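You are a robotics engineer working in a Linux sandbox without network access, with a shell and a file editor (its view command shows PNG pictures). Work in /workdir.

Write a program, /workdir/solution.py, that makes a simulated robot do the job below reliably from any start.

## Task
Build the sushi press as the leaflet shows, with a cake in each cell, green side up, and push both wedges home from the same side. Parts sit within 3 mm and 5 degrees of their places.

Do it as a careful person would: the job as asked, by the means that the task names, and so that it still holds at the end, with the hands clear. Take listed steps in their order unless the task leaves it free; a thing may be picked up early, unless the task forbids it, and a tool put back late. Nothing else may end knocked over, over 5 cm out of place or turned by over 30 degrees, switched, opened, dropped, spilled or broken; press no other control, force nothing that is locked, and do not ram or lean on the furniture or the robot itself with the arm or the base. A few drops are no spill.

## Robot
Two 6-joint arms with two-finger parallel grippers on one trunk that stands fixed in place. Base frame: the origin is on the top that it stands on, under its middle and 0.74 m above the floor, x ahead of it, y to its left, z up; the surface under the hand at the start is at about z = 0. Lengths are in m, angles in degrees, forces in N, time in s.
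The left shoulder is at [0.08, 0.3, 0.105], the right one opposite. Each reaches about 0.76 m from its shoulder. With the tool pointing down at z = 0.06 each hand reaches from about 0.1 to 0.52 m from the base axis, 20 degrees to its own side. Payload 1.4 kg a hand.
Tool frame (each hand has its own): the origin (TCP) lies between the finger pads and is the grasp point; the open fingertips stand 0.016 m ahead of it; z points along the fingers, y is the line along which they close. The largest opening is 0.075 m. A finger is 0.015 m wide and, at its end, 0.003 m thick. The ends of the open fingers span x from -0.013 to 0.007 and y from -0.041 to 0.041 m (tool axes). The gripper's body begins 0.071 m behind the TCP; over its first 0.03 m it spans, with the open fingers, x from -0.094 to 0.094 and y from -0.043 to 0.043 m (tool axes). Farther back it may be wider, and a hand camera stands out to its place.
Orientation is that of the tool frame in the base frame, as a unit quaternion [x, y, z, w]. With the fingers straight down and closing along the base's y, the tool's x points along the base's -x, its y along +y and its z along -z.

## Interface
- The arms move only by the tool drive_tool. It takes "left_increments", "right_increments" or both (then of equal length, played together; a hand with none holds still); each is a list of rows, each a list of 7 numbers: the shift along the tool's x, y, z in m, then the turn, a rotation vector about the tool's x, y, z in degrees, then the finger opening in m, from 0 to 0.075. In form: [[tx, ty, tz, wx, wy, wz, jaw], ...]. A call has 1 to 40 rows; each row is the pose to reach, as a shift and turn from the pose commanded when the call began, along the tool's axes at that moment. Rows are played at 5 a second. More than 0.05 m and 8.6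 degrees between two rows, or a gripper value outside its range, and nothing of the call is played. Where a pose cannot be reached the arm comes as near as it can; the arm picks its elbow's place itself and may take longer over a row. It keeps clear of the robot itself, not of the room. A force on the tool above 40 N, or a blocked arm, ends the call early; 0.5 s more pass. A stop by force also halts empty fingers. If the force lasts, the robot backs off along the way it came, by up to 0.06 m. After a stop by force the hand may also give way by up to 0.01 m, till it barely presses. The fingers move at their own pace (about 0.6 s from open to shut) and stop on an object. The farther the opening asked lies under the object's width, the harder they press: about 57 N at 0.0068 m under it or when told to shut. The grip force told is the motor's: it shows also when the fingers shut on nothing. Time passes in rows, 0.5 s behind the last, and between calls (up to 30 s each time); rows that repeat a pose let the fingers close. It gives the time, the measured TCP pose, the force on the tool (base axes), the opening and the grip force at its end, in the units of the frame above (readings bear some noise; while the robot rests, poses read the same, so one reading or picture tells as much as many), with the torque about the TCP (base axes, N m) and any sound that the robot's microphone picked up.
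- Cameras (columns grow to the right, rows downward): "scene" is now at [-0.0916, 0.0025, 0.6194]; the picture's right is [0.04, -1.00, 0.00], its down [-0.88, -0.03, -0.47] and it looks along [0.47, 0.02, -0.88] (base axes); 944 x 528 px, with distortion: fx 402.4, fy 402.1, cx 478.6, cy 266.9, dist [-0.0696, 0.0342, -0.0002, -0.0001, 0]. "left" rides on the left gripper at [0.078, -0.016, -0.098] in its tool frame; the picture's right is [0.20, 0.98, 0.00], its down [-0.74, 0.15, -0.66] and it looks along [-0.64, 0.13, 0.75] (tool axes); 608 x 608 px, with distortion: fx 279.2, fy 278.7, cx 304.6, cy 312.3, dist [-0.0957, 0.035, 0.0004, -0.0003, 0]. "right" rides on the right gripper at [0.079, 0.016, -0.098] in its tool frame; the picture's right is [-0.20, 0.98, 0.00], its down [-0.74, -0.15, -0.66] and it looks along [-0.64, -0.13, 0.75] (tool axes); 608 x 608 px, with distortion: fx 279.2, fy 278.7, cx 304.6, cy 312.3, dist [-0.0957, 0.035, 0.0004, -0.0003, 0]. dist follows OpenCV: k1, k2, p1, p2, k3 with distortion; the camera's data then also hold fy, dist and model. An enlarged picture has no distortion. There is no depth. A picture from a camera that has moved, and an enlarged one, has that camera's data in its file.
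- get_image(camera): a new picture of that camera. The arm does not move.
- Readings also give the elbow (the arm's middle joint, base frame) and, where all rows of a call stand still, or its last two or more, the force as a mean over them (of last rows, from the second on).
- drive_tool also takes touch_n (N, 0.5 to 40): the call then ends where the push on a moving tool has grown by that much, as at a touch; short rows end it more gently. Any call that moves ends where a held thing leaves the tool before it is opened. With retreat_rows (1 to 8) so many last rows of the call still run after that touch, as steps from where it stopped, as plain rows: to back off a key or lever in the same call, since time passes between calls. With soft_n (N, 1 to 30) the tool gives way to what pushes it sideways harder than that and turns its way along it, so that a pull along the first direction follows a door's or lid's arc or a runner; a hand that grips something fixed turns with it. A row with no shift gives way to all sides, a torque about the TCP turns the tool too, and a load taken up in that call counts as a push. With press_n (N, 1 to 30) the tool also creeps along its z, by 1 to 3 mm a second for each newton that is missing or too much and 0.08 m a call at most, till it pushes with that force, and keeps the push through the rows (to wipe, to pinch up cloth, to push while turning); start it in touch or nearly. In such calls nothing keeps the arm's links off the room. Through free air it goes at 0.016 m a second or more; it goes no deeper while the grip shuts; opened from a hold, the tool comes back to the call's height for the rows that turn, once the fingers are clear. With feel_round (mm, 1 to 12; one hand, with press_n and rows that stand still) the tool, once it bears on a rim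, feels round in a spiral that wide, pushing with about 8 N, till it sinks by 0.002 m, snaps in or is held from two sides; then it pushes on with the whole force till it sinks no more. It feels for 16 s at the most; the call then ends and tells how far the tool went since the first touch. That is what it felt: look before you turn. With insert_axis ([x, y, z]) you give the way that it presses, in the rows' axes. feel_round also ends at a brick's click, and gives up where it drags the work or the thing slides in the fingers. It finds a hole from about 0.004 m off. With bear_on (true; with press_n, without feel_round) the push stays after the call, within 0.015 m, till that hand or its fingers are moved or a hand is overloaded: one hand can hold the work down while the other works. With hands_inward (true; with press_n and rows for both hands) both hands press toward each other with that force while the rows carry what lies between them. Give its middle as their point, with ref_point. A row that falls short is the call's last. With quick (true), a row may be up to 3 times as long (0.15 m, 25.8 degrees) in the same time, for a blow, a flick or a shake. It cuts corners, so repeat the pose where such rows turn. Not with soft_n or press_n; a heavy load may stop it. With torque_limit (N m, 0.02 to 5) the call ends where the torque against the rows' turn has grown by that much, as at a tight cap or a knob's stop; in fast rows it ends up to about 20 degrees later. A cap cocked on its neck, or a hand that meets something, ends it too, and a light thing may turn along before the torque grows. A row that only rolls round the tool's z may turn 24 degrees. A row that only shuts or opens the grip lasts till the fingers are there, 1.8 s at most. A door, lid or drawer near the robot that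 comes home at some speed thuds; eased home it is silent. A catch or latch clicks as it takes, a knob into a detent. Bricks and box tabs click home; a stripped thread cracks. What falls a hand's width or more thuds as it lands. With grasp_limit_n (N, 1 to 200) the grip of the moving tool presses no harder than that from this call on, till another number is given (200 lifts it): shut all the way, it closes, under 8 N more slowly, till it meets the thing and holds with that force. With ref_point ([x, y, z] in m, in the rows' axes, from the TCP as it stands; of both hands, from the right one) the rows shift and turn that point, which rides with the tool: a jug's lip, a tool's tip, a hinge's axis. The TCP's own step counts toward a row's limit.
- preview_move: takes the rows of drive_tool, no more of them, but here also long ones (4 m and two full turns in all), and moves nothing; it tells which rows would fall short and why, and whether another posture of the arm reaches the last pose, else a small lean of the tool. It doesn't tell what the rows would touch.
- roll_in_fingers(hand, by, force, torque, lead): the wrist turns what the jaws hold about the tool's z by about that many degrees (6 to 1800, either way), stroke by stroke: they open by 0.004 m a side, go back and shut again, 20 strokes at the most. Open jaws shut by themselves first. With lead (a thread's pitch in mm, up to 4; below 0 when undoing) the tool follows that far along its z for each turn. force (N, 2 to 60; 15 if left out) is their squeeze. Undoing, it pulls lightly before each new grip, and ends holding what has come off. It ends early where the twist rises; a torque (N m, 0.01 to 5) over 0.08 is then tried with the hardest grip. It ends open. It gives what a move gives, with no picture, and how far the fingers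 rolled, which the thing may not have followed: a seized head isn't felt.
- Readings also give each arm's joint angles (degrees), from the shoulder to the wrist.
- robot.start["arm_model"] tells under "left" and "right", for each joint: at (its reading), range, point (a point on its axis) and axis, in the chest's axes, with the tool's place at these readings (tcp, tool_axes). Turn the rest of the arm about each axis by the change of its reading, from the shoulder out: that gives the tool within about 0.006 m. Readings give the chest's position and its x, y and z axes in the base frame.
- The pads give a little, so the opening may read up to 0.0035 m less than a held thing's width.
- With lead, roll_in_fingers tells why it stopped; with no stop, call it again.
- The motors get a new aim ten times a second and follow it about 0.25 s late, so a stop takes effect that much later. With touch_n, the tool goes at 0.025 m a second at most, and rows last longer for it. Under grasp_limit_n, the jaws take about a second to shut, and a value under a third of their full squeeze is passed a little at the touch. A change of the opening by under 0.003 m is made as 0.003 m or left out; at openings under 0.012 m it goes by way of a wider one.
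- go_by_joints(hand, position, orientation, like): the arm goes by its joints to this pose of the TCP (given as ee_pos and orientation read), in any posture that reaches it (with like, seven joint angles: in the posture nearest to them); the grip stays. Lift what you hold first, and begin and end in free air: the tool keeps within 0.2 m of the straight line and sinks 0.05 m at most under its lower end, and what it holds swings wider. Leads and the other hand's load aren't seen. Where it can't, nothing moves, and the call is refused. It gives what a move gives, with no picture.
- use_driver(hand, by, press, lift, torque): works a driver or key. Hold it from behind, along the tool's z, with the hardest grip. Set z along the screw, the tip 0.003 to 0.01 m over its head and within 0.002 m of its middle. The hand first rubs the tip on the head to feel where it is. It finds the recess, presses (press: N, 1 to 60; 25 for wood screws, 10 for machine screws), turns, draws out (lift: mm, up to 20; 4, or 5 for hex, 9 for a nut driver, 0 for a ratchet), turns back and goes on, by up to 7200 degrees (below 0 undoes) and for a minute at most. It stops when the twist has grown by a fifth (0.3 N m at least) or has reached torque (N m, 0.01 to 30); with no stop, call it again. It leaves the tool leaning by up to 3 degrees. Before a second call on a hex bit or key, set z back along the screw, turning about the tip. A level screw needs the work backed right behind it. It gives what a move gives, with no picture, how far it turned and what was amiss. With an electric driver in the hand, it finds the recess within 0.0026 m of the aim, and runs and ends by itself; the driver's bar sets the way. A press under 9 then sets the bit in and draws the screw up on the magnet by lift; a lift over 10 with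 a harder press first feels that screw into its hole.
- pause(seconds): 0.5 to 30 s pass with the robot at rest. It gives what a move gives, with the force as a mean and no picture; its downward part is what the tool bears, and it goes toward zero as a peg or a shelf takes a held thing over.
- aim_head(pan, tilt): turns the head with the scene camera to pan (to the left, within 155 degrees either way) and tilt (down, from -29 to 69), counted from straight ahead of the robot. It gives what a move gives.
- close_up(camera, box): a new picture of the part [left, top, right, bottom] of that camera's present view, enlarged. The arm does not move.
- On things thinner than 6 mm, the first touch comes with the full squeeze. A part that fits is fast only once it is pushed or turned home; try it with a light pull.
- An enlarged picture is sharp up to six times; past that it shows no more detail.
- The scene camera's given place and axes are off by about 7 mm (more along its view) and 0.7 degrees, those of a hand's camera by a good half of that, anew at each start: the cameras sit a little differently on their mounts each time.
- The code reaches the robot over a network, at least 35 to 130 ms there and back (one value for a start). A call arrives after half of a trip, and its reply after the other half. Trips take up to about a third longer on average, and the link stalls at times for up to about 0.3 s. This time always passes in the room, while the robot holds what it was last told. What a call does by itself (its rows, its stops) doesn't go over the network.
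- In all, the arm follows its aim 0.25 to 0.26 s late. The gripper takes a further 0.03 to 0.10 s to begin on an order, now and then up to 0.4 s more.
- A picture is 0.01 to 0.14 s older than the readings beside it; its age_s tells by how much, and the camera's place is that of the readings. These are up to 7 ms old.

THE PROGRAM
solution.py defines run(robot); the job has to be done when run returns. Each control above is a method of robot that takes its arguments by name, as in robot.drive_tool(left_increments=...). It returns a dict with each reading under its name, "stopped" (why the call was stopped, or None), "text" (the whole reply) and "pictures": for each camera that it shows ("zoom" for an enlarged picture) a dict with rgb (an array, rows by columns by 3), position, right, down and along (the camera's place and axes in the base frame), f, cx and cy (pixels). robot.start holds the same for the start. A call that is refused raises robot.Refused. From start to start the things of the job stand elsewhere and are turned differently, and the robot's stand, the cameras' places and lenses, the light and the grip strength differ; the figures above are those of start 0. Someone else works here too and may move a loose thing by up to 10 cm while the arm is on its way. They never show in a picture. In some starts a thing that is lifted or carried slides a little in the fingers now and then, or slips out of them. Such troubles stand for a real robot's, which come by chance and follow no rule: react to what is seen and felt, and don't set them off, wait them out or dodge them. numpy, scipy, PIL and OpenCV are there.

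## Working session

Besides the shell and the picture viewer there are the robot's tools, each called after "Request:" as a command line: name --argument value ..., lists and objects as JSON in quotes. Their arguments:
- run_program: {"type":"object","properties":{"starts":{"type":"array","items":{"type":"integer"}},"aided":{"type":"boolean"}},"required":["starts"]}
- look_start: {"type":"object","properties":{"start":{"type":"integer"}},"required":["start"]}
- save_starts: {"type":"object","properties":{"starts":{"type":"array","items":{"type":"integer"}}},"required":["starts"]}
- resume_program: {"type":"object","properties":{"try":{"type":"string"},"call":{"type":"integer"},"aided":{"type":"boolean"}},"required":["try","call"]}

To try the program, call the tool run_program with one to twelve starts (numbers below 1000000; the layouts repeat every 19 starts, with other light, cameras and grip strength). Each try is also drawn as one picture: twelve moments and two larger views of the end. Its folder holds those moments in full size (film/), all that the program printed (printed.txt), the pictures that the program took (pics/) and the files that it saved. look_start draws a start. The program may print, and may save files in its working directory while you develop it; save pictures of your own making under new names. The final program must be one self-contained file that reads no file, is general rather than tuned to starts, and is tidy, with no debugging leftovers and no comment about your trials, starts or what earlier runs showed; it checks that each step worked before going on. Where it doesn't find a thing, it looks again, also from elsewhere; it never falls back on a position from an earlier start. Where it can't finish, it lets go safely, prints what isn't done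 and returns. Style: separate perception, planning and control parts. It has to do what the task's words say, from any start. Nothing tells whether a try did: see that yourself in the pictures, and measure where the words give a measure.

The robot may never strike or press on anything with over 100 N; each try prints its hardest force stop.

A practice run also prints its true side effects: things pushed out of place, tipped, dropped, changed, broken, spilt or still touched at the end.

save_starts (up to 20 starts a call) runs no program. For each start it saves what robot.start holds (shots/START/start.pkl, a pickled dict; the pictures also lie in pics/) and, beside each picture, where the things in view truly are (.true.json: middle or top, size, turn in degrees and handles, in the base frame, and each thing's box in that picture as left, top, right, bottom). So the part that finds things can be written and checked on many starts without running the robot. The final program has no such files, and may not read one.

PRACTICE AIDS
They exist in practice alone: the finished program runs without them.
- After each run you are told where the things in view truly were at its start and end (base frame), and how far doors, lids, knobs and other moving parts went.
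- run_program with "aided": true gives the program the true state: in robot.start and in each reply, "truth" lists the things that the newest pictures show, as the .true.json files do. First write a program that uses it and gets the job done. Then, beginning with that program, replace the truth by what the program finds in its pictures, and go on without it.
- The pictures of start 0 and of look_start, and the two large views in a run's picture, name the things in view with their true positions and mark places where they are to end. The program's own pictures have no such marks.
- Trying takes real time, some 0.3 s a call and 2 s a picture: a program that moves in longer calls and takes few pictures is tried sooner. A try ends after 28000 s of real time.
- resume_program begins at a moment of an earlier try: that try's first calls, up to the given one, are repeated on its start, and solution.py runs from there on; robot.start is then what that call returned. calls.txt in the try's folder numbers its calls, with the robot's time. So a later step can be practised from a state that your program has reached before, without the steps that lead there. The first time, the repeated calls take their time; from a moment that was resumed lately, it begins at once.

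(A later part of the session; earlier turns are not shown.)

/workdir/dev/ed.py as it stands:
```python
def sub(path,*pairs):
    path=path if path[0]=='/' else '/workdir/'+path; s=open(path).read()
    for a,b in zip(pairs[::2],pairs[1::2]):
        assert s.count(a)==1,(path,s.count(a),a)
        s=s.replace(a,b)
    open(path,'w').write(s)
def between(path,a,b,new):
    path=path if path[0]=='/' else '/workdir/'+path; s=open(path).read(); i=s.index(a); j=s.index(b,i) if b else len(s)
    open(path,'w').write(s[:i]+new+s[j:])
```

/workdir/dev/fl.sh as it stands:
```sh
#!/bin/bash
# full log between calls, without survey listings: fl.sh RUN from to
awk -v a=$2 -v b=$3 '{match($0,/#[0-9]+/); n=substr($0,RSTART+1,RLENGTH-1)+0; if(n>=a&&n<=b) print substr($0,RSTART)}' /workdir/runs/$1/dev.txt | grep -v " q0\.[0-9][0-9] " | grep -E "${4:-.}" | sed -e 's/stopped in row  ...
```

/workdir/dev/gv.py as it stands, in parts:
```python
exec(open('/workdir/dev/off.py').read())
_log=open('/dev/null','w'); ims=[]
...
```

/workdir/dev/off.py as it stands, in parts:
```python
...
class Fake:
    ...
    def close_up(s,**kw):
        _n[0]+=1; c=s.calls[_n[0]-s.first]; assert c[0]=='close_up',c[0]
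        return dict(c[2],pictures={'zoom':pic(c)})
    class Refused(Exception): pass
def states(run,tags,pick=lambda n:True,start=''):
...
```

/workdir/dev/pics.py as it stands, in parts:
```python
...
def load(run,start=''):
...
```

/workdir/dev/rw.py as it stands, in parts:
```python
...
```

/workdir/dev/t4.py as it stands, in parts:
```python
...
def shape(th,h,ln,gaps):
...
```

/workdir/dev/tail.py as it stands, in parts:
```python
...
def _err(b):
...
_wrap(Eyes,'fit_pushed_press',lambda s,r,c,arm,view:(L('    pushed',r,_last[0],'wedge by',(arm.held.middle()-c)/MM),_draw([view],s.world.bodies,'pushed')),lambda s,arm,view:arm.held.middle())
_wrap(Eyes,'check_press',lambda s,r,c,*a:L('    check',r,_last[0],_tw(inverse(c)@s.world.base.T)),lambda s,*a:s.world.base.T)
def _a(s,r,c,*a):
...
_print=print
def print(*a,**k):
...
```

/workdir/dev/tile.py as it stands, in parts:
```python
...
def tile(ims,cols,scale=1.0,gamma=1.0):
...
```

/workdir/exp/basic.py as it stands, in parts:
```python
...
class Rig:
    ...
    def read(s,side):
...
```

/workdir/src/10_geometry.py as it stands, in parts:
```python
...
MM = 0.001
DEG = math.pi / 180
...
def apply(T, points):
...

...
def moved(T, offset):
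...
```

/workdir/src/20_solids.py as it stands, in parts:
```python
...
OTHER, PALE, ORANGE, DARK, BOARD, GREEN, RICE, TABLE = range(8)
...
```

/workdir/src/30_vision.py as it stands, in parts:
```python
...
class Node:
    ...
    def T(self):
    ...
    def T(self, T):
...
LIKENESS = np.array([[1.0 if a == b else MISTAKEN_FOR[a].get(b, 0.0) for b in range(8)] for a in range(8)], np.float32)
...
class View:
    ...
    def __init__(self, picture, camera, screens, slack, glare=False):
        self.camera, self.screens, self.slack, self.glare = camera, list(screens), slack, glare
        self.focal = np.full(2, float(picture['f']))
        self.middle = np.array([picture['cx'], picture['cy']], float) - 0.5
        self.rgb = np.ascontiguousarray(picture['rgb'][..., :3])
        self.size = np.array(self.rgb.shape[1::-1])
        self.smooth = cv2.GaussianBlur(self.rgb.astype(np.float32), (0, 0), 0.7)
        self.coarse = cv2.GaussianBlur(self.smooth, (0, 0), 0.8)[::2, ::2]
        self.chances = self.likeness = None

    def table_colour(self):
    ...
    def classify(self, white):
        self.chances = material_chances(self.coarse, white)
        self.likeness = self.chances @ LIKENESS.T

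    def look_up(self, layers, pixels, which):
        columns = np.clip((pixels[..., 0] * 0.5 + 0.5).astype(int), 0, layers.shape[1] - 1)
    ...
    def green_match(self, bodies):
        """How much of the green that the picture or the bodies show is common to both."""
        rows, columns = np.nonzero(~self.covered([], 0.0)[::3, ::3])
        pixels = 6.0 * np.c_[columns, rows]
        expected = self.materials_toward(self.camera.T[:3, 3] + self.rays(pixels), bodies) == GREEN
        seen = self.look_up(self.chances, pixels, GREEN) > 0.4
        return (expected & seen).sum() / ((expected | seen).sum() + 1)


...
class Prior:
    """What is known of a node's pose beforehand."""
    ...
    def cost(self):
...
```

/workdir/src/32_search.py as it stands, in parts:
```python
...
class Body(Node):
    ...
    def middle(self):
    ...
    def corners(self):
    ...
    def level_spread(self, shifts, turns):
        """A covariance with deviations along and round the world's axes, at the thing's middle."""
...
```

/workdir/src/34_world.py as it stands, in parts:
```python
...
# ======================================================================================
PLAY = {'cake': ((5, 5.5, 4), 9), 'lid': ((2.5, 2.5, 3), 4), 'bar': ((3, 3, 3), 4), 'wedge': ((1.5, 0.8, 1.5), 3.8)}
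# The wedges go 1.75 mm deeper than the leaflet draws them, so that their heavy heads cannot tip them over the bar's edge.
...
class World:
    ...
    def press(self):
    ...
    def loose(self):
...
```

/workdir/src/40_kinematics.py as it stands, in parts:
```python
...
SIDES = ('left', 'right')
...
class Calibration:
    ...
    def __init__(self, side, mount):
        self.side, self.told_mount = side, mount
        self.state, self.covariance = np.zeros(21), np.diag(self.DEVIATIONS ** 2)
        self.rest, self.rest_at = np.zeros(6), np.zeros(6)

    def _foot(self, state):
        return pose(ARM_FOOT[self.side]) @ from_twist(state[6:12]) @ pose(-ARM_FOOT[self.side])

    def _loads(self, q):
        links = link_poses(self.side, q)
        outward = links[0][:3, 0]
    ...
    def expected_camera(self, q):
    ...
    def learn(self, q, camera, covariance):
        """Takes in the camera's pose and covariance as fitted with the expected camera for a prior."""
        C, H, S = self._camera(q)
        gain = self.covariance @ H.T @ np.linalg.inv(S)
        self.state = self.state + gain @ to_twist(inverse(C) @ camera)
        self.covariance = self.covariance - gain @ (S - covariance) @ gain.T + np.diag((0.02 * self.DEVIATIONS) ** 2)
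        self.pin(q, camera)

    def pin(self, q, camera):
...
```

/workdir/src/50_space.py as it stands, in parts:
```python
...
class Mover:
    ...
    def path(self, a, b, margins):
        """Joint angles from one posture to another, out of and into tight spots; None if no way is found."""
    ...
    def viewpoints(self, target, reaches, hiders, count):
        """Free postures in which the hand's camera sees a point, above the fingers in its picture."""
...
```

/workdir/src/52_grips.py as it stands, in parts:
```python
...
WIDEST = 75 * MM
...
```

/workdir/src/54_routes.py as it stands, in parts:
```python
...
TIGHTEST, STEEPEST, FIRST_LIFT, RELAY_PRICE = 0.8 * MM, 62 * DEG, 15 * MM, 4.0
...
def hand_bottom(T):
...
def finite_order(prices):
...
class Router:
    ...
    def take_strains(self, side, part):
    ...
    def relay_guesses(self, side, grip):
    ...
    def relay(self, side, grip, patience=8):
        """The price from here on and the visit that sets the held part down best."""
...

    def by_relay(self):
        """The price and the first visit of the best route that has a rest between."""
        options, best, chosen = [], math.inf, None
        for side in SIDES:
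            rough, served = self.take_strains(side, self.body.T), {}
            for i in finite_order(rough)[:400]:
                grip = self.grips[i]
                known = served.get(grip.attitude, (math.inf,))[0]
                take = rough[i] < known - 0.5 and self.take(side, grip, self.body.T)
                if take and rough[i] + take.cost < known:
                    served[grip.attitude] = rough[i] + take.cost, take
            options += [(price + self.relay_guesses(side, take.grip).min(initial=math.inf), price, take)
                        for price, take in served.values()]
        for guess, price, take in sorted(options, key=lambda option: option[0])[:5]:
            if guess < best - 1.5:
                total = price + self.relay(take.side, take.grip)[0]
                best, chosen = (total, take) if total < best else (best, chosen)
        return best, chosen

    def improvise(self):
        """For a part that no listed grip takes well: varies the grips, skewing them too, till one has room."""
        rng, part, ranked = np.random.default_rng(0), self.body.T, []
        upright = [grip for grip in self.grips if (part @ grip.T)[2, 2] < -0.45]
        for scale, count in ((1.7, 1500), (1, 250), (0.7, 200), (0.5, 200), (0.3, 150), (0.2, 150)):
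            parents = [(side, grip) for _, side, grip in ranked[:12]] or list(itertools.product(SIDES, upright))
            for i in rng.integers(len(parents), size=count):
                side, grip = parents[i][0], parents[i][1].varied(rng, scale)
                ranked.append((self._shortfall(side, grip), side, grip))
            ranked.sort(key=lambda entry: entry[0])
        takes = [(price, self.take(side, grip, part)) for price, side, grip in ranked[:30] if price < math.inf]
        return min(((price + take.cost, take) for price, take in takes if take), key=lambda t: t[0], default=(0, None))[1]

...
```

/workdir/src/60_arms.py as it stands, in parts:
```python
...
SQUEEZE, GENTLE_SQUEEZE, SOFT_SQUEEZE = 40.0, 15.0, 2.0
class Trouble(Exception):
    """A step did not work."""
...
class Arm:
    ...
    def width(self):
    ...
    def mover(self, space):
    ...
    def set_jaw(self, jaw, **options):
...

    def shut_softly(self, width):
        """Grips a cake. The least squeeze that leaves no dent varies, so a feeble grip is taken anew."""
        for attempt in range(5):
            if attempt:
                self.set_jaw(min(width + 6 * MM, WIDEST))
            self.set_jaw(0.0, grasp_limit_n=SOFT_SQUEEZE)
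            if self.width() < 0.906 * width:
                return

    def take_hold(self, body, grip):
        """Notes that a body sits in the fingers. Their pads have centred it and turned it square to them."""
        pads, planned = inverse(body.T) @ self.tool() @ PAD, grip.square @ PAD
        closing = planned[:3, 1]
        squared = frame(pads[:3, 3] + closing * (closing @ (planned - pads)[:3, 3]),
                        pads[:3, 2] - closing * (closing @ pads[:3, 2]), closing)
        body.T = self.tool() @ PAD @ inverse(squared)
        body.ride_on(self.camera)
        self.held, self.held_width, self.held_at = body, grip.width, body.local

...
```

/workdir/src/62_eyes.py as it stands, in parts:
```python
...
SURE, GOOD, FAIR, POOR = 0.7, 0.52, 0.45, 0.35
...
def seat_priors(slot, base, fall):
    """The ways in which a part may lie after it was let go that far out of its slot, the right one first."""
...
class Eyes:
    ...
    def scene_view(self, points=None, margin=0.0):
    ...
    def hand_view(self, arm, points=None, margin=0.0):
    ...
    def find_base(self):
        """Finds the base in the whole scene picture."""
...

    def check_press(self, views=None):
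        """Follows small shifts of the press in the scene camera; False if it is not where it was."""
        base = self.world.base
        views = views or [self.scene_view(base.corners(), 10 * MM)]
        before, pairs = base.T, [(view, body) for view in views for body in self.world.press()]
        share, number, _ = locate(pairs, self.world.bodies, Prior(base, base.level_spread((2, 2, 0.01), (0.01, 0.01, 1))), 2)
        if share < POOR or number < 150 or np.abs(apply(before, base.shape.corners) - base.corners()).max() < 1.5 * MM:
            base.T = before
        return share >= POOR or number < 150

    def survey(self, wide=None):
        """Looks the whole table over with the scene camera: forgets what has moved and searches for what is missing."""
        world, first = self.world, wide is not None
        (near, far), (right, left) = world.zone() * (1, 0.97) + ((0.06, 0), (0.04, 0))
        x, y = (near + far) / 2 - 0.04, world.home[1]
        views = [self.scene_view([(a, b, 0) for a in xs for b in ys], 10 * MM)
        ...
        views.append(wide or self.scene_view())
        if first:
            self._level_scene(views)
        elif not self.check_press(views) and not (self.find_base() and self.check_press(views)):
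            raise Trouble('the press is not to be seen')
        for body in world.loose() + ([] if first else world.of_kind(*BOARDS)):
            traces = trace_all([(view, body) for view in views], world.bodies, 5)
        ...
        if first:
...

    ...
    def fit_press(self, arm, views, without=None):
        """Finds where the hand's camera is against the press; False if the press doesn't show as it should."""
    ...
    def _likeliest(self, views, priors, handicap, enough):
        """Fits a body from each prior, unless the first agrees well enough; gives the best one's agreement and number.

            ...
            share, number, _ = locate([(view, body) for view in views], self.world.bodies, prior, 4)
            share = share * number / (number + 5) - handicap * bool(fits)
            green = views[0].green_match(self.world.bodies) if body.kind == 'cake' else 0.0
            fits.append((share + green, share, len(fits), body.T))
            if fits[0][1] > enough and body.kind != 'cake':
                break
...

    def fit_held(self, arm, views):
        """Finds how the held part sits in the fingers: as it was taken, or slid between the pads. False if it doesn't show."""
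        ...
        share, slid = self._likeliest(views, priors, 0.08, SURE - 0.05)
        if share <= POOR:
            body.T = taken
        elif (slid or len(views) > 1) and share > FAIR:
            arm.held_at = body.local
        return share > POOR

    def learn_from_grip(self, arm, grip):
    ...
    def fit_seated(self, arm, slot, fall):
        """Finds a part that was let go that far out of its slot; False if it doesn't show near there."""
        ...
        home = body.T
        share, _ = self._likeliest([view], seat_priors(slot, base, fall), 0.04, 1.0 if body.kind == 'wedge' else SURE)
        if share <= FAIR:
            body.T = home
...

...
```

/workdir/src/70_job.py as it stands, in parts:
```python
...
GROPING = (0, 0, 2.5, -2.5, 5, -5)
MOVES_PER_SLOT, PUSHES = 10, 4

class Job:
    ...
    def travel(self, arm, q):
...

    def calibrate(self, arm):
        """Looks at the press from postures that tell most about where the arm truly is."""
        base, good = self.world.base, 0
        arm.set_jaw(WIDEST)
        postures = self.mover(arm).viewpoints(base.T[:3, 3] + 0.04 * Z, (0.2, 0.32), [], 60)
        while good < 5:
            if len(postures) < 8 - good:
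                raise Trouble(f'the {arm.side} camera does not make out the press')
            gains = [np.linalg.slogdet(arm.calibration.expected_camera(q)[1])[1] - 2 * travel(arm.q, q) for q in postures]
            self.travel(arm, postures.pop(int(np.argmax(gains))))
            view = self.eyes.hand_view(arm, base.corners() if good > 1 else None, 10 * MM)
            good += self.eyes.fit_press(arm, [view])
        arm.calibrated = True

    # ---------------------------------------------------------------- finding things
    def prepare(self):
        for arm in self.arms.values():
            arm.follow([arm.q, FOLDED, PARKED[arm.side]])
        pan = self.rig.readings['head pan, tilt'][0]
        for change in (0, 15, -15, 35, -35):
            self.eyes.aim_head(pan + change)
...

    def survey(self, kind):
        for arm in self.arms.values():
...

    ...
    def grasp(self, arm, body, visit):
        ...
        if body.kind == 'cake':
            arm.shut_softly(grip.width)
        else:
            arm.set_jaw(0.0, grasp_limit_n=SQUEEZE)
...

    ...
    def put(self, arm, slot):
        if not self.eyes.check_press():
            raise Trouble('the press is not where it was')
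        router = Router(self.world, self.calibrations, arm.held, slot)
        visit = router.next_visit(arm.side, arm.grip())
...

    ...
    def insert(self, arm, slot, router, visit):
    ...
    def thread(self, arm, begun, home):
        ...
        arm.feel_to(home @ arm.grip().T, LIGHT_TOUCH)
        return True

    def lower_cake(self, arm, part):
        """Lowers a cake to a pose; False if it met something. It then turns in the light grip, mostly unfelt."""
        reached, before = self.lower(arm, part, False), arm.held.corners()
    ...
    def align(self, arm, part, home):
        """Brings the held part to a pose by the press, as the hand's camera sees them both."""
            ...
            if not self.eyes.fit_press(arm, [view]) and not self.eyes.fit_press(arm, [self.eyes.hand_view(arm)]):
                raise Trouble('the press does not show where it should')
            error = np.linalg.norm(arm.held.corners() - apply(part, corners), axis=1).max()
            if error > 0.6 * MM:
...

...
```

View /workdir/dev/a.png

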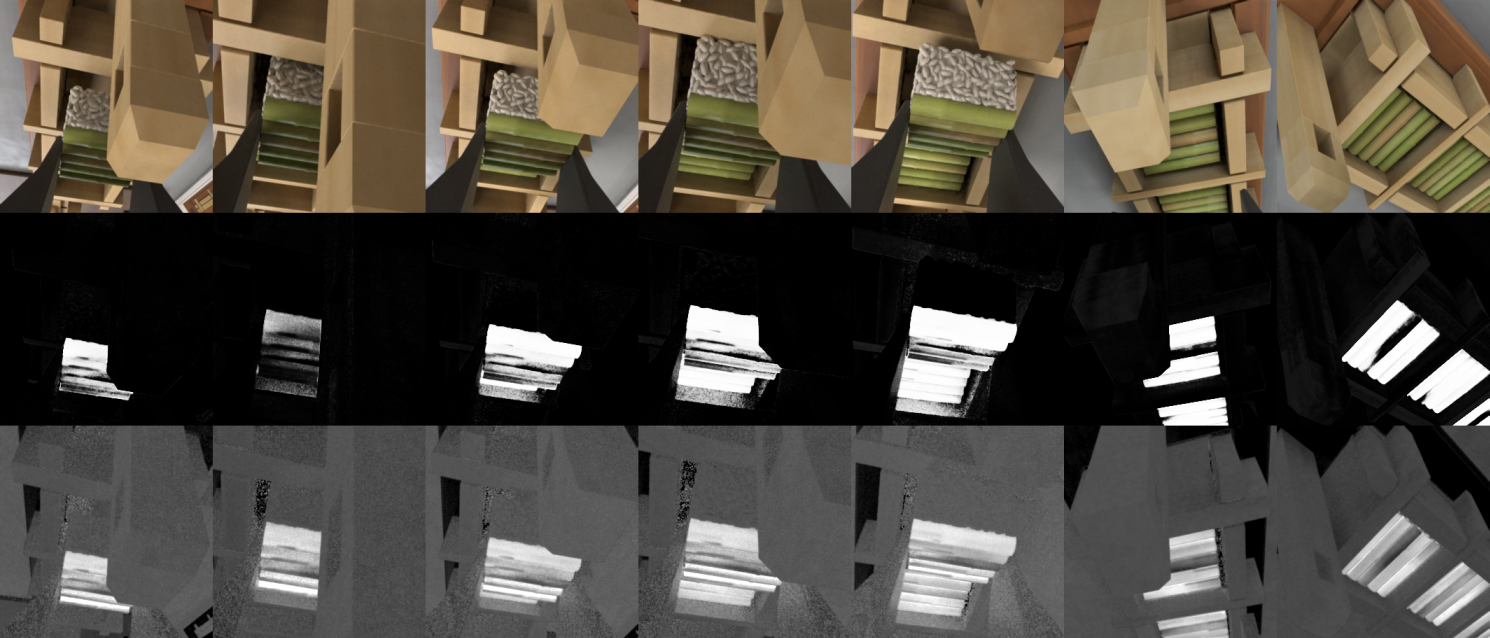

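```bash
cd /workdir && python3 - <<'EOF'
import sys; sys.path.insert(0,'dev')
from ed import *
sub('src/30_vision.py',
"""        self.chances = self.likeness = None
""","""        self.chances = self.likeness = self.greenness = None
""",
"""        self.likeness = self.chances @ LIKENESS.T
""","""        self.likeness = self.chances @ LIKENESS.T
        self.greenness = np.log((self.coarse + 4) / (white + 4)) @ (-1, 1.5, -0.5)
""",
"""        seen = self.look_up(self.chances, pixels, GREEN) > 0.4
""","""        seen = self.greenness[3 * rows, 3 * columns] > 0.12
""")
sub('dev/off.py',"        return dict(c[2],pictures","        _truth[0]=c[2].get('truth') or _truth[0]\n        return dict(c[2],pictures")
EOF
cat > dev/cc.py <<'EOF'
exec(open('/workdir/dev/off.py').read())
_log=open('/dev/null','w'); _draw=lambda *a:None
_ag=[]
_loc0=locate
def locate(pairs,bodies,prior,*a,**k):
    r=_loc0(pairs,bodies,prior,*a,**k)
    if isinstance(prior.node,Body): _ag.append((r[0],pairs[0][0].green_match(bodies),math.acos(min(1,prior.node.T[2,2]))/DEG,prior.node.middle()))
    return r
rows=[]
for run,start in [r.split('_') for r in sys.argv[2:]]:
    for n,tag,job,extra in states(run,sys.argv[1],start=start):
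        arm=job.arms[extra[0].side]
        body=arm.held if tag=='fit_held' else extra[1].body
        if body.kind!='cake': continue
        del _ag[:]
        try:
            if tag=='fit_held': v=job.eyes.hand_view(arm,body.corners()); job.eyes.fit_held(arm,[v])
            else: job.eyes.fit_seated(arm,*extra[1:])
        except AssertionError: continue
        true=int(_err(body).split('/')[-1]); got=math.acos(min(1,body.T[2,2]))/DEG
        rows.append((run,start,n,tag,true,got,list(_ag)))
        good=[a for a in _ag if abs(a[2]-true)<6]; bad=[a for a in _ag if abs(a[2]-true)>9]
        f=lambda l:'%.2f+%.2f t%2.0f'%max(l,key=lambda a:a[0]+a[1])[:3] if l else '-'
        best=max(_ag,key=lambda a:a[0]+a[1])
        if os.environ.get('ALL') or abs(got-true)>5 or true>6 or best[0]+best[1]>_ag[0][0]+_ag[0][1]+0.04: _print(run,start[5:],n,tag[4:],'first',f(_ag[:1]),'good',f(good),'bad',f(bad),'true',true,'got %.0f'%got,'d %.1f'%(np.linalg.norm(best[3]-_ag[0][3])/MM))
pickle.dump(rows,open('/tmp/cc%s.pkl'%sys.argv[2],'wb')); _print(len(rows),'cases; first-hypothesis sums',np.percentile([r[6][0][0]+r[6][0][1] for r in rows if r[4]<4],[0,10,50,90]).round(2).tolist())
EOF
(python3 dev/cc.py "fit_held fit_seated" 029_start4 029_start1 029_start3 > /tmp/a.txt 2>&1 &
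python3 dev/cc.py "fit_held fit_seated" 027_start4 027_start5 027_start6 026_start2 > /tmp/b.txt 2>&1; wait); cat /tmp/a.txt /tmp/b.txt
```

```text
029 4 245 held first 0.75+0.90 t 1 good 0.82+0.90 t 0 bad 0.45+0.63 t48 true 2 got 1 d 0.5
029 4 273 held first 0.65+0.79 t 2 good 0.70+0.79 t 3 bad 0.52+0.67 t46 true 3 got 2 d 1.6
029 4 275 held first 0.62+0.86 t 2 good 0.67+0.87 t 3 bad 0.47+0.73 t47 true 4 got 2 d 1.7
029 4 277 held first 0.59+0.86 t 3 good 0.66+0.85 t 6 bad 0.48+0.73 t48 true 6 got 3 d 2.4
029 4 279 held first 0.60+0.90 t 4 good 0.66+0.89 t 7 bad 0.51+0.77 t49 true 6 got 4 d 2.8
029 4 324 held first 0.69+0.85 t 0 good 0.71+0.87 t14 bad 0.69+0.85 t 0 true 14 got 0 d 5.5
029 4 328 held first 0.65+0.84 t 2 good 0.72+0.87 t19 bad 0.65+0.84 t 2 true 20 got 19 d 6.2
029 4 336 held first 0.50+0.35 t 0 good 0.56+0.82 t32 bad 0.61+0.26 t 7 true 33 got 32 d 12.8
029 4 349 held first 0.56+0.78 t 0 good 0.69+0.80 t14 bad 0.56+0.78 t 0 true 10 got 14 d 9.7
029 4 353 held first 0.67+0.73 t 3 good 0.74+0.64 t13 bad 0.67+0.73 t 3 true 15 got 3 d 6.7
029 4 359 held first 0.66+0.82 t 0 good 0.82+0.88 t28 bad 0.68+0.83 t 2 true 28 got 28 d 9.8
029 4 401 held first 0.49+0.60 t 2 good 0.65+0.75 t 1 bad 0.55+0.65 t16 true 0 got 1 d 4.6
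029 4 405 held first 0.47+0.64 t 2 good 0.69+0.80 t 0 bad 0.53+0.69 t17 true 1 got 0 d 5.2
029 4 412 held first 0.65+0.77 t 1 good 0.65+0.77 t 1 bad 0.71+0.77 t17 true 1 got 1 d 5.3
029 4 414 seated first 0.88+0.82 t 1 good 0.93+0.82 t 4 bad 0.48+0.81 t64 true 0 got 4 d 7.3
029 4 417 seated first 0.93+0.84 t 1 good 0.99+0.84 t 3 bad 0.79+0.83 t11 true 0 got 3 d 8.8
029 3 226 held first 0.62+0.76 t 0 good 0.66+0.76 t 0 bad 0.35+0.55 t37 true 1 got 0 d 0.8
029 3 229 held first 0.49+0.66 t 1 good 0.61+0.74 t 7 bad 0.31+0.43 t40 true 7 got 7 d 1.3
029 3 289 held first 0.55+0.81 t10 good 0.56+0.80 t10 bad 0.73+0.29 t30 true 10 got 10 d 0.5
029 3 294 held first 0.58+0.61 t 0 good 0.70+0.75 t 3 bad 0.61+0.66 t18 true 2 got 3 d 6.5
62 cases; first-hypothesis sums [1.09, 1.27, 1.5, 1.7]
027 4 239 held first 0.72+0.88 t 1 good 0.76+0.89 t 2 bad 0.55+0.64 t49 true 0 got 1 d 0.4
027 4 296 held first 0.73+0.85 t 0 good 0.78+0.85 t 1 bad 0.45+0.62 t25 true 0 got 0 d 1.8
027 4 314 held first 0.12+0.37 t 1 good 0.43+0.69 t 1 bad 0.37+0.63 t 9 true 0 got 0 d 14.9
027 4 373 held first 0.69+0.61 t 1 good 0.88+0.74 t52 bad 0.75+0.64 t11 true 47 got 52 d 11.3
027 4 375 seated first 0.62+0.66 t 7 good 0.73+0.76 t61 bad 0.74+0.73 t21 true 61 got 61 d 6.4
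027 5 278 held first 0.28+0.33 t 1 good 0.28+0.33 t 1 bad 0.46+0.58 t30 true 0 got 6 d 13.3
027 6 350 seated first 0.86+0.84 t 1 good 0.95+0.85 t 3 bad 0.52+0.84 t64 true 0 got 3 d 4.6
026 2 371 held first 0.70+0.83 t 1 good 0.75+0.84 t 1 bad 0.55+0.63 t32 true 0 got 1 d 2.0
026 2 540 held first 0.54+0.79 t 2 good 0.72+0.90 t12 bad 0.54+0.79 t 2 true 14 got 12 d 4.5
026 2 549 held first 0.61+0.43 t 2 good 0.84+0.44 t 2 bad 0.61+0.38 t45 true 3 got 2 d 3.3
026 2 552 held first 0.66+0.47 t 6 good 0.81+0.43 t 1 bad 0.72+0.47 t16 true 2 got 1 d 8.3
58 cases; first-hypothesis sums [0.49, 1.23, 1.55, 1.76]
```

```bash
cd /workdir && for d in runs/02[6-9]_*; do echo -n "$(basename $d): "; grep -o "check [A-Za-z]* [0-9.]*/[0-9]*" $d/dev.txt | awk '{printf "%s%s ", ($2=="True"?"":"F"), $3}' | cut -c1-330; echo; done; W=140 dev/fl.sh 029_start0 0 60 "press|check|!!|base|PICK|PUT" | head -40
```

```text
026_start2: 0.77/633 0.72/1203 0.72/718 0.67/1515 0.00/0 0.66/1831 0.68/1985 0.71/2124 0.70/2326 0.67/10403 0.67/10405 0.67/10405 0.62/2494 0.61/2773 0.66/2400 0.67/2213 0.66/1475 0.61/2955 

026_start4: 0.80/617 0.84/546 0.62/1186 0.61/1517 0.65/1776 0.61/1241 0.63/1753 0.55/1226 0.54/1684 0.53/1741 F0.33/1375 0.47/4437 F0.32/1517 0.47/4437 F0.32/1517 0.47/4437 F0.32/1517 0.47/4437 F0.32/1517 

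027_start4: 0.80/617 0.76/1187 0.75/1517 0.71/1966 0.00/0 0.75/1787 0.72/1936 0.86/95 0.72/2426 0.71/6579 0.72/2426 0.69/2608 0.70/6933 0.70/6933 0.70/2608 0.64/2865 0.64/1727 0.00/0 0.67/4764 0.62/1765 0.62/1705 

027_start5: 0.83/617 0.75/1185 0.73/1515 0.72/1653 0.57/389 0.57/415 0.59/390 0.72/1786 0.77/1996 0.74/2145 0.72/10163 0.70/2320 0.66/2723 0.66/2907 0.70/2322 0.68/2262 0.79/187 0.67/2914 0.64/2721 0.64/2670 

027_start6: 0.82/615 0.82/3338 0.81/615 0.77/1183 0.74/1509 0.71/635 0.00/0 0.76/1786 0.75/1995 0.75/2134 0.72/6682 0.80/63 0.67/2736 0.65/2914 0.71/2364 0.72/440 0.69/2766 0.70/1052 0.68/2039 0.65/2944 0.67/2639 

028_start4: 
029_start0: F0.08/617 F0.11/3188 0.80/3243 0.76/615 0.80/3244 0.76/615 0.80/3243 0.76/615 0.80/3244 0.76/615 0.80/3244 0.76/615 0.80/3243 0.76/615 0.80/3244 0.76/615 0.80/3243 0.76/615 

029_start1: 0.70/616 0.00/0 0.65/1182 0.65/1506 0.64/1637 0.65/1775 0.68/1927 0.64/2135 0.59/344 0.66/6902 0.66/6902 0.66/6902 0.66/6902 0.66/6902 0.66/6902 0.66/6902 0.66/6902 

029_start3: 0.75/602 0.69/1178 0.71/1503 0.00/0 0.70/1771 0.68/1926 0.69/2133 0.67/1585 0.64/2505 0.64/2732 0.63/3055 0.64/2365 0.77/131 0.64/2908 0.00/0 0.00/0 0.64/1346 

029_start4: 0.79/617 0.72/1187 0.70/1517 0.68/1966 0.00/0 0.72/1787 0.74/1936 0.74/2148 0.68/2515 0.66/2111 0.66/146 0.66/2235 0.65/2115 0.66/2232 0.65/2191 0.78/24 0.65/7150 0.65/7150 0.65/7150 0.65/7150 0.65/7151 0.65/7150 0.65/7150 

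#10 PICK far long wall left w10 tilt 0 jaw 28 g0.6 c0.0 at [207.7 321.1 48.2] 
#16 press left True 0.78/863 cam moved [-3.2 -3.6 2.3 0.1 1.2 0. ]
#19 press left True 0.45/549 cam moved [19.9 20.1 13.3 0.8 -1.1 0.2]
#21 press left False 0.16/918 cam moved [0. 0. 0. 0. 0. 0.]
#23 press left False 0.14/769 cam moved [0. 0. 0. 0. 0. 0.]
#25 press left False 0.12/813 cam moved [0. 0. 0. 0. 0. 0.]
#27 press left False 0.14/734 cam moved [0. 0. 0. 0. 0. 0.]
#29 press left False 0.14/742 cam moved [0. 0. 0. 0. 0. 0.]
#31 press left False 0.12/634 cam moved [0. 0. 0. 0. 0. 0.]
#33 press left False 0.25/862 cam moved [0. 0. 0. 0. 0. 0.]
#35 press left False 0.28/805 cam moved [0. 0. 0. 0. 0. 0.]
#37 press left False 0.19/814 cam moved [0. 0. 0. 0. 0. 0.]
#39 press left False 0.22/854 cam moved [0. 0. 0. 0. 0. 0.]
#41 press left False 0.12/751 cam moved [0. 0. 0. 0. 0. 0.]
#43 press left False 0.16/710 cam moved [0. 0. 0. 0. 0. 0.]
#45 press left False 0.13/761 cam moved [0. 0. 0. 0. 0. 0.]
#47 press left False 0.39/867 cam moved [0. 0. 0. 0. 0. 0.]
#49 press left True 0.61/869 cam moved [8.4 -4.4 13.2 1. 0.5 0.6]
#51 press left False 0.12/718 cam moved [0. 0. 0. 0. 0. 0.]
#53 press left False 0.13/713 cam moved [0. 0. 0. 0. 0. 0.]
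#55 press left False 0.14/767 cam moved [0. 0. 0. 0. 0. 0.]
#57 press left False 0.11/808 cam moved [0. 0. 0. 0. 0. 0.]
#59 press left False 0.12/777 cam moved [0. 0. 0. 0. 0. 0.]
```

```bash
cd /workdir && python3 - <<'EOF'
import sys; sys.path.insert(0,'dev')
from ed import *
between('src/60_arms.py','    def shut_softly(self, width):','    def take_hold(self',
'''    def shut_softly(self, width):
        """Grips a cake; False if it stays loose. The least squeeze, which leaves no dent, varies: a feeble grip is taken anew."""
        opening = self.jaw
        for share in (0.92, 0.925, 0.93, 0.935, 0.94, 0.95, 0.96):
            self.set_jaw(0.0, grasp_limit_n=SOFT_SQUEEZE)
            if self.width() < share * width:
                return True
            self.set_jaw(opening)
        return False

''')
sub('src/70_job.py',"""            arm.shut_softly(grip.width)
""","""            arm.shut_softly(grip.width)
""")
sub('src/60_arms.py','''Grips a cake; False if it stays loose. The least squeeze, which leaves no dent, varies: a feeble grip is taken anew.''','''Grips a cake. The least squeeze, which leaves no dent, varies; a feeble grip is let go and taken anew.''',
"""                return True
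            self.set_jaw(opening)
        return False
""","""                return
            self.set_jaw(opening)
""")
sub('src/34_world.py',"'cake': ((5, 5.5, 4), 9)","'cake': ((7, 7, 9), 9)")
sub('src/62_eyes.py',"""        share, _ = self._likeliest([view], seat_priors(slot, base, fall), 0.04, 1.0 if body.kind == 'wedge' else SURE)
""","""        handicap, enough = 0.12 if body.kind == 'cake' else 0.04, 1.0 if body.kind == 'wedge' else SURE
        share, _ = self._likeliest([view], seat_priors(slot, base, fall), handicap, enough)
""",
"""            share = share * number / (number + 5) - handicap * bool(fits)
            green = views[0].green_match(self.world.bodies) if body.kind == 'cake' else 0.0
            fits.append((share + green, share, len(fits), body.T))
""","""            share *= number / (number + 5)
            green = views[0].green_match(self.world.bodies) if body.kind == 'cake' else 0.0
            fits.append((share + green - handicap * bool(fits), share, len(fits), body.T))
""",
"""        elif (slid or len(views) > 1) and share > FAIR:
""","""        elif (slid or len(views) > 1) and share > GOOD:
""",
"""        if share <= POOR:
            body.T = taken
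""","""        seen = share > (FAIR if slid else POOR)
        if not seen:
            body.T = taken
""",
"""            arm.held_at = body.local
        return share > POOR
""","""            arm.held_at = body.local
        return seen
""")
between('src/62_eyes.py','    def check_press(self, views=None):','    def survey(self',
'''    def _follow_press(self, views=None):
        """Fits the press to the scene camera's views near its place; gives the agreement, or None if it is hidden."""
        base = self.world.base
        views = views or [self.scene_view(base.corners(), 10 * MM)]
        before, pairs = base.T, [(view, body) for view in views for body in self.world.press()]
        share, number, _ = locate(pairs, self.world.bodies, Prior(base, base.level_spread((2, 2, 0.01), (0.01, 0.01, 1))), 2)
        if share < POOR or number < 150 or np.abs(apply(before, base.shape.corners) - base.corners()).max() < 1.5 * MM:
            base.T = before
        return share if number >= 150 else None

    def check_press(self, views=None):
        """Follows the press in the scene camera, and searches for it if it shows poorly; True if it has been moved."""
        base = self.world.base
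        before, share = base.T, self._follow_press(views)
        if share is not None and share < GOOD:
            near = base.T
            rival = self.find_base() and self._follow_press(views)
            if not rival or rival < max(share + 0.05, FAIR):
                base.T = near
                if share < POOR:
                    raise Trouble('the press is not to be seen')
        return np.abs(apply(before, base.shape.corners) - base.corners()).max() > 4 * MM

''')
sub('src/62_eyes.py',"""        elif not self.check_press(views) and not (self.find_base() and self.check_press(views)):
            raise Trouble('the press is not to be seen')
""","""        else:
            self.check_press(views)
""")
sub('src/40_kinematics.py',"""        self.side, self.told_mount = side, mount
        self.state, self.covariance = np.zeros(21), np.diag(self.DEVIATIONS ** 2)
        self.rest, self.rest_at = np.zeros(6), np.zeros(6)
""","""        self.side, self.told_mount = side, mount
        self.state, self.covariance = np.zeros(21), np.zeros((21, 21))
        self.rest, self.rest_at = np.zeros(6), np.zeros(6)
        self.doubt(1.0)

    def doubt(self, share):
        \"\"\"Adds that share of the first uncertainty.\"\"\"
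        self.covariance = self.covariance + np.diag((share * self.DEVIATIONS) ** 2)
""",
""" @ gain.T + np.diag((0.02 * self.DEVIATIONS) ** 2)
""",""" @ gain.T
        self.doubt(0.02)
""")
between('src/70_job.py','    def calibrate(self, arm):','    # ---------------------------------------------------------------- finding things',
'''    def calibrate(self, arm):
        """Looks at the press from postures that tell most about where the arm truly is."""
        base, good = self.world.base, 0
        arm.set_jaw(WIDEST)
        postures = self.mover(arm).viewpoints(base.T[:3, 3] + 0.04 * Z, (0.2, 0.32), [], 60)
        for _ in range(min(10, len(postures))):
            gains = [np.linalg.slogdet(arm.calibration.expected_camera(q)[1])[1] - 2 * travel(arm.q, q) for q in postures]
            self.travel(arm, postures.pop(int(np.argmax(gains))))
            if self.eyes.check_press():
                arm.calibration.doubt(1.0 * bool(good))
                raise Trouble('the press has been moved')
            view = self.eyes.hand_view(arm, base.corners() if good > 1 else None, 10 * MM)
            good += self.eyes.fit_press(arm, [view])
            if good == 5:
                arm.calibrated = True
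                return
        arm.calibration.doubt(1.0 * bool(good))
        raise Trouble(f'the {arm.side} camera does not make out the press')

''')
sub('src/70_job.py',"""        if not self.eyes.check_press():
            raise Trouble('the press is not where it was')
        router""","""        self.eyes.check_press()
        router""",
"""                self.eyes.check_press()
                self.align(""","""                if self.eyes.check_press():
                    break
                self.align(""",
"""                raise Trouble('the press does not show where it should')
""","""                arm.calibration.doubt(0.15)
                raise Trouble('the press does not show where it should')
""",
"MOVES_PER_SLOT, PUSHES = 10, 4","MOVES_PER_SLOT, PUSHES = 16, 4")
between('src/54_routes.py','    def by_relay(self):','    def improvise(self):',
'''    def _relay_floors(self):
        """For each grip, the least that setting the part down and going on from there could cost."""
        poses, prices, onwards = self.relays
        floors = np.full(len(self.grips), np.inf)
        _, examples, attitudes = np.unique(poses[:, 2].round(4), return_index=True, return_inverse=True, axis=0)
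        for attitude, example in enumerate(examples):
            tools = poses[example] @ self.grip_poses
            usable = (hand_bottom(tools) > TIGHTEST + 0.5 * MM) & (-tools[:, 2, 2] > math.cos(STEEPEST))
            floors[usable] = np.minimum(floors[usable], (prices + onwards)[attitudes == attitude].min())
        return floors

    def by_relay(self):
        """The price and the first visit of the best route that has a rest between."""
        options, best, chosen, floors = [], math.inf, None, self._relay_floors()
        for side in SIDES:
            rough, served = self.take_strains(side, self.body.T), {}
            for i in finite_order(rough + floors)[:600]:
                grip = self.grips[i]
                known = served.get(grip.attitude, (math.inf,))[0]
                take = rough[i] + floors[i] < known - 0.5 and self.take(side, grip, self.body.T)
                if take and rough[i] + floors[i] + take.cost < known:
                    served[grip.attitude] = rough[i] + floors[i] + take.cost, rough[i] + take.cost, take
            options += [(price + self.relay_guesses(side, take.grip).min(initial=math.inf), price, take)
                        for _, price, take in served.values()]
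        for guess, price, take in sorted(options, key=lambda option: option[0])[:5]:
            if guess < best - 1.5:
                total = price + self.relay(take.side, take.grip)[0]
                best, chosen = (total, take) if total < best else (best, chosen)
        return best, chosen

''')
EOF
sed -i "s/_wrap(Eyes,'check_press',lambda s,r,c,\*a:L('    check',r/_wrap(Eyes,'check_press',lambda s,r,c,*a:L('    check moved' if r else '    check',r/" dev/tail.py
python3 dev/rw.py 2>&1 | grep -v '!!' | cut -c1-200
```

```text
395 pick up=[0.  0.1 1. ] at [ 171.5 -396.4   12.4] yaw -102 direct inf None | relay 9.7 right w8 tilt 25 cam-high jaw 34 g1.7 c0.0 drop None at [ 181.5 -398.4   30.9] 3s
404 put grip z [ 0.  -0.7 -0.7] y [-1. -0.  0.] seat None relay 38.9 up=[0. 1. 0.] at [190.   16.9  30. ] yaw 30 onw {4111: np.float64(31.2), 4110: np.float64(31.2), 4121: np.float64(31.2), 3941: np.f
415 pick up=[-0.  1. -0.] at [190.2  17.2  30. ] yaw 30 direct inf None | relay 11.6 right w8 tilt 60 cam-low jaw 26 g2.6 c0.1 drop None at [199.7   0.6  57.3] 2s
429 put grip z [-0. -1. -0.] y [ 1. -0.  0.] seat None relay 36.8 up=[0. 1. 0.] at [186.4   3.3  30. ] yaw 120 onw {4114: np.float64(31.1), 4113: np.float64(31.1), 4121: np.float64(31.2), 4120: np.flo
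440 pick up=[ 0.  1. -0.] at [185.5   4.1  30. ] yaw 120 direct inf None | relay 37.9 left w14 tilt 0  jaw 32 g0.6 c0.0 drop None at [197.2  10.9  24. ] 2s
452 put grip z [-0. -1. -0.] y [-1.  0.  0.] seat None relay 37.4 up=[0. 1. 0.] at [238.6 -46.7  30. ] yaw -120 onw {4286: np.float64(32.1), 4285: np.float64(32.1), 3800: np.float64(32.3), 4404: np.fl
462 pick up=[ 0.  1. -0.] at [238.5 -46.8  30. ] yaw -120 direct inf None | relay 10.9 right w8 tilt 45 cam-high jaw 26 g2.5 c0.3 drop None at [221.8 -37.   44.3] 2s
467 pick up=[ 0.  1. -0.] at [237.5 -47.5  30.2] yaw -120 direct inf None | relay 13.0 right w8 tilt 46 cam-high jaw 26 g2.8 c0.7 drop None at [221.1 -38.   58.1] 3s
482 put grip z [-0. -1.  0.] y [-1.  0. -0.] seat None relay 37.4 up=[0. 1. 0.] at [125.  -31.8  30. ] yaw 0 onw {3794: np.float64(32.1), 3795: np.float64(32.2), 4086: np.float64(32.3), 4097: np.float
```

```bash
cd /workdir && W=170 dev/fl.sh 029_start1 250 330 "!!|find|survey|PUT|PICK|held" | head -12; ls runs/029_start1/ov | grep -E "again|survey" | head -14
```

```text
#253 held True 0.40/226 moved [0. -0.1 0.1 -0.3 0. 0. ] w 41.3 err [0.3 -1.4 -0.7] yaw 90/-90 tilt 0/1
#256 held True 0.46/231 moved [0. 0. -0.1 0.2 -0. -0. ] w 41.3 err [-1.2 -1.5 -0.3] yaw 90/-90 tilt 0/0
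#258 held True 0.47/216 moved [0. 0. -0. -0. 0. -0.] w 41.3 err [-1. -1.3 -0.5] yaw 90/-90 tilt 0/0
#261 PICK left cake right w50 tilt 15 cam-low jaw 62 g1.6 c0.0 at [213.9 47.3 29.9] 
#284 held True 0.48/270 moved [0.5 0.4 0.1 -0.2 0. -0.6] w 49.5 err [-1. -2.8 0.4] yaw 142/142 tilt 0/0
#285 PUT right w50 tilt 15 cam-low jaw 60 g0.0 c1.2 drop 0.028 at [323.5 64.3 86.9]
#287 drive right 29 [-85. 81.6 -6.6] {} F [-1. -0.4 0.1] w 25.1 stopped in row 26 (right hand): the held thing left the tool; the comm 
#288 !! left cake: the cake has slipped from the fingers.
#291 find again False [313.6 61.3 104. ] err [8.6 4.3 23. ] yaw -96/-103 tilt 1/0
#299 survey: missing {'cake': 1} cam [0. -0.4 -1.3 -0.2 0.4 -0.2]
010_001_survey.jpg
010_002_survey.jpg
010_003_survey.jpg
010_004_survey.jpg
010_005_survey.jpg
291_070_again.jpg
299_071_survey.jpg
299_072_survey.jpg
299_073_survey.jpg
299_074_survey.jpg
299_075_survey.jpg
365_086_survey.jpg
365_087_survey.jpg
365_088_survey.jpg
```

```bash
cd /workdir && python3 dev/tile.py 2 0.75 1 runs/029_start1/ov/{291_070_again,299_075_survey}.jpg
```

```text
(no output)
```

View /workdir/dev/a.png

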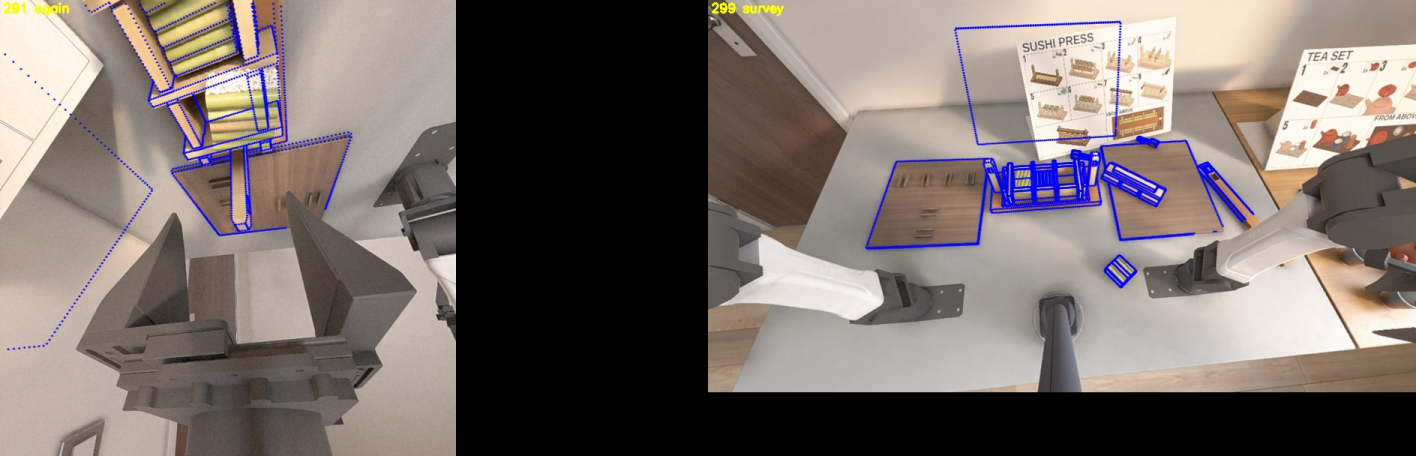

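```bash
cd /workdir && grep -n "leaflet\|  base" runs/029_start1/dev.txt | head -4; grep -n -i "leaflet" src/24_shapes.py src/22_robot_shapes.py; cat dev/sv.py; ls shots | tr '\n' ' '; python3 - <<'EOF'
import json,glob
for s in range(19):
    f=glob.glob('/workdir/shots/%d/pics/*scene.true.json'%s)
    if not f: continue
    t=json.load(open(f[0])); t=t if isinstance(t,list) else t.get('things',t)
    b=[x for x in t if x['name']=='sushi press base'][0]
    print(s,[round(v*1000) for v in b['centre'][:2]],[(x['name'][:14],[round(v*1000) for v in x.get('centre',x.get('top'))[:2]],x['yaw']) for x in t if 'leaf' in x['name'] or 'card' in x['name'] or 'board' in x['name']])
EOF
```

```text
2: 100   17 #10       base        q0.65 [323.3   7.9  70.2] tilt 0 err [-1.7 -2.1  0.2] yaw -90/-90 tilt 0/0
5: 100   17 #10       leaflet     q0.00 [583.1  -6.5 129.5] tilt 0 
225: 520  633 #299       base        q0.65 [323.3   7.9  70.2] tilt 0 err [-1.7 -2.1  0.2] yaw -90/-90 tilt 0/0
228: 520  633 #299       leaflet     q0.00 [583.1  -6.5 129.5] tilt 0 
src/24_shapes.py:77:          'leaflet': Shape([prism([(0, 0), (3, 0), (149, 258), (152, 258)], both(210))], 6 * MM)}
src/24_shapes.py:80:LEAFLET_STAND = Shape([prism([(-5, 0), (144, 264), (200, 264), (200, 0)], both(216))])
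# offline survey on the recorded first pictures of runs
exec(open('/workdir/dev/off.py').read())
class Play:
    class Refused(Exception): pass
    def __init__(s,calls):
        s.calls=calls; s.i=0; c=calls[0]; s.start=dict(c[2],pictures={k:dict(p,rgb=cv2.imdecode(p['rgb'],1)) for k,p in c[2]['pictures'].items()})
    def __getattr__(s,name):
        def f(**kw):
            s.i+=1; c=s.calls[s.i]; assert c[0]==name,(c[0],name); _n[0]=s.i
            for t in c[2].get('truth') or []: _all[(t['name'],tuple(t['centre']))]=t
            _truth[0]=list(_all.values())
            return dict(c[2],pictures={'zoom':pic(c)}) if name=='close_up' else c[2]
        return f
_all={}
def first_calls(d,n=14):
    f=open(d+'/calls.pkl','rb'); return [pickle.load(f) for _ in range(n)]
def surveyed(d):
    _all.clear(); job=Job(Play(first_calls(d))); job.sweep=lambda *a:None; job.prepare(); return job
0 1 10 11 12 13 14 15 16 17 18 2 3 4 5 6 7 8 9 0 [328, 7] [('sushi cake boa', [322, -291], -92.0), ('sushi mould bo', [308, 325], -89.0)]
1 [325, 10] [('sushi mould bo', [320, 303], -92.0), ('sushi cake boa', [315, -292], -90.0)]
2 [325, -90] [('sushi cake boa', [319, -376], -90.0), ('sushi mould bo', [315, 212], -90.0)]
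3 [375, 10] [('sushi mould bo', [365, 312], -90.0), ('sushi cake boa', [330, -308], -91.0), ('sushi press le', [624, 20], -87.0)]
4 [382, 0] [('sushi mould bo', [374, 295], -93.0), ('sushi cake boa', [365, -292], -90.0)]
5 [376, -30] [('sushi mould bo', [364, 289], -79.0), ('sushi cake boa', [365, -342], -90.0)]
6 [375, -40] [('sushi mould bo', [385, 277], -84.0), ('sushi cake boa', [375, -337], -91.0)]
7 [375, -40] [('sushi mould bo', [365, 262], -90.0), ('sushi cake boa', [365, -342], -90.0)]
8 [376, -29] [('sushi mould bo', [388, 280], -86.0), ('sushi cake boa', [365, -342], -90.0)]
9 [378, -33] [('sushi mould bo', [366, 278], -93.0), ('sushi cake boa', [372, -333], -91.0)]
10 [375, -140] [('sushi mould bo', [365, 162], -90.0), ('sushi cake boa', [365, -442], -90.0)]
11 [375, 60] [('sushi cake boa', [365, -242], -90.0), ('sushi mould bo', [364, 353], -91.0)]
12 [379, -94] [('sushi mould bo', [391, 204], -89.0), ('sushi cake boa', [365, -392], -90.0)]
13 [375, -240] [('sushi press le', [641, -227], -90.0), ('sushi mould bo', [387, 57], -87.0)]
14 [375, -40] [('sushi mould bo', [376, 254], -87.0), ('sushi cake boa', [361, -373], -96.0), ('sushi press le', [639, -40], -90.0)]
15 [375, -40] [('sushi mould bo', [373, 253], -88.0), ('sushi cake boa', [327, -340], -93.0)]
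16 [327, -38] [('sushi mould bo', [329, 273], -88.0), ('sushi cake boa', [315, -342], -90.0)]
17 [328, -36] [('sushi cake boa', [315, -342], -90.0), ('sushi mould bo', [325, 266], -91.0)]
18 [377, -33] [('sushi mould bo', [366, 290], -93.0), ('sushi cake boa', [365, -342], -90.0)]
```

```bash
cd /workdir && python3 - <<'EOF'
import cv2,glob,sys
sys.path.insert(0,'.')
from dev.tile import tile
ims=[]
for s in range(19):
    im=cv2.imread(glob.glob('shots/%d/pics/*scene.png'%s)[0])[0:300,150:850].copy(); cv2.putText(im,str(s),(5,40),0,1.4,(0,0,255),3); ims.append(im)
cv2.imwrite('dev/a.png',tile(ims,4,0.54))
EOF
```

```text
(no output)
```

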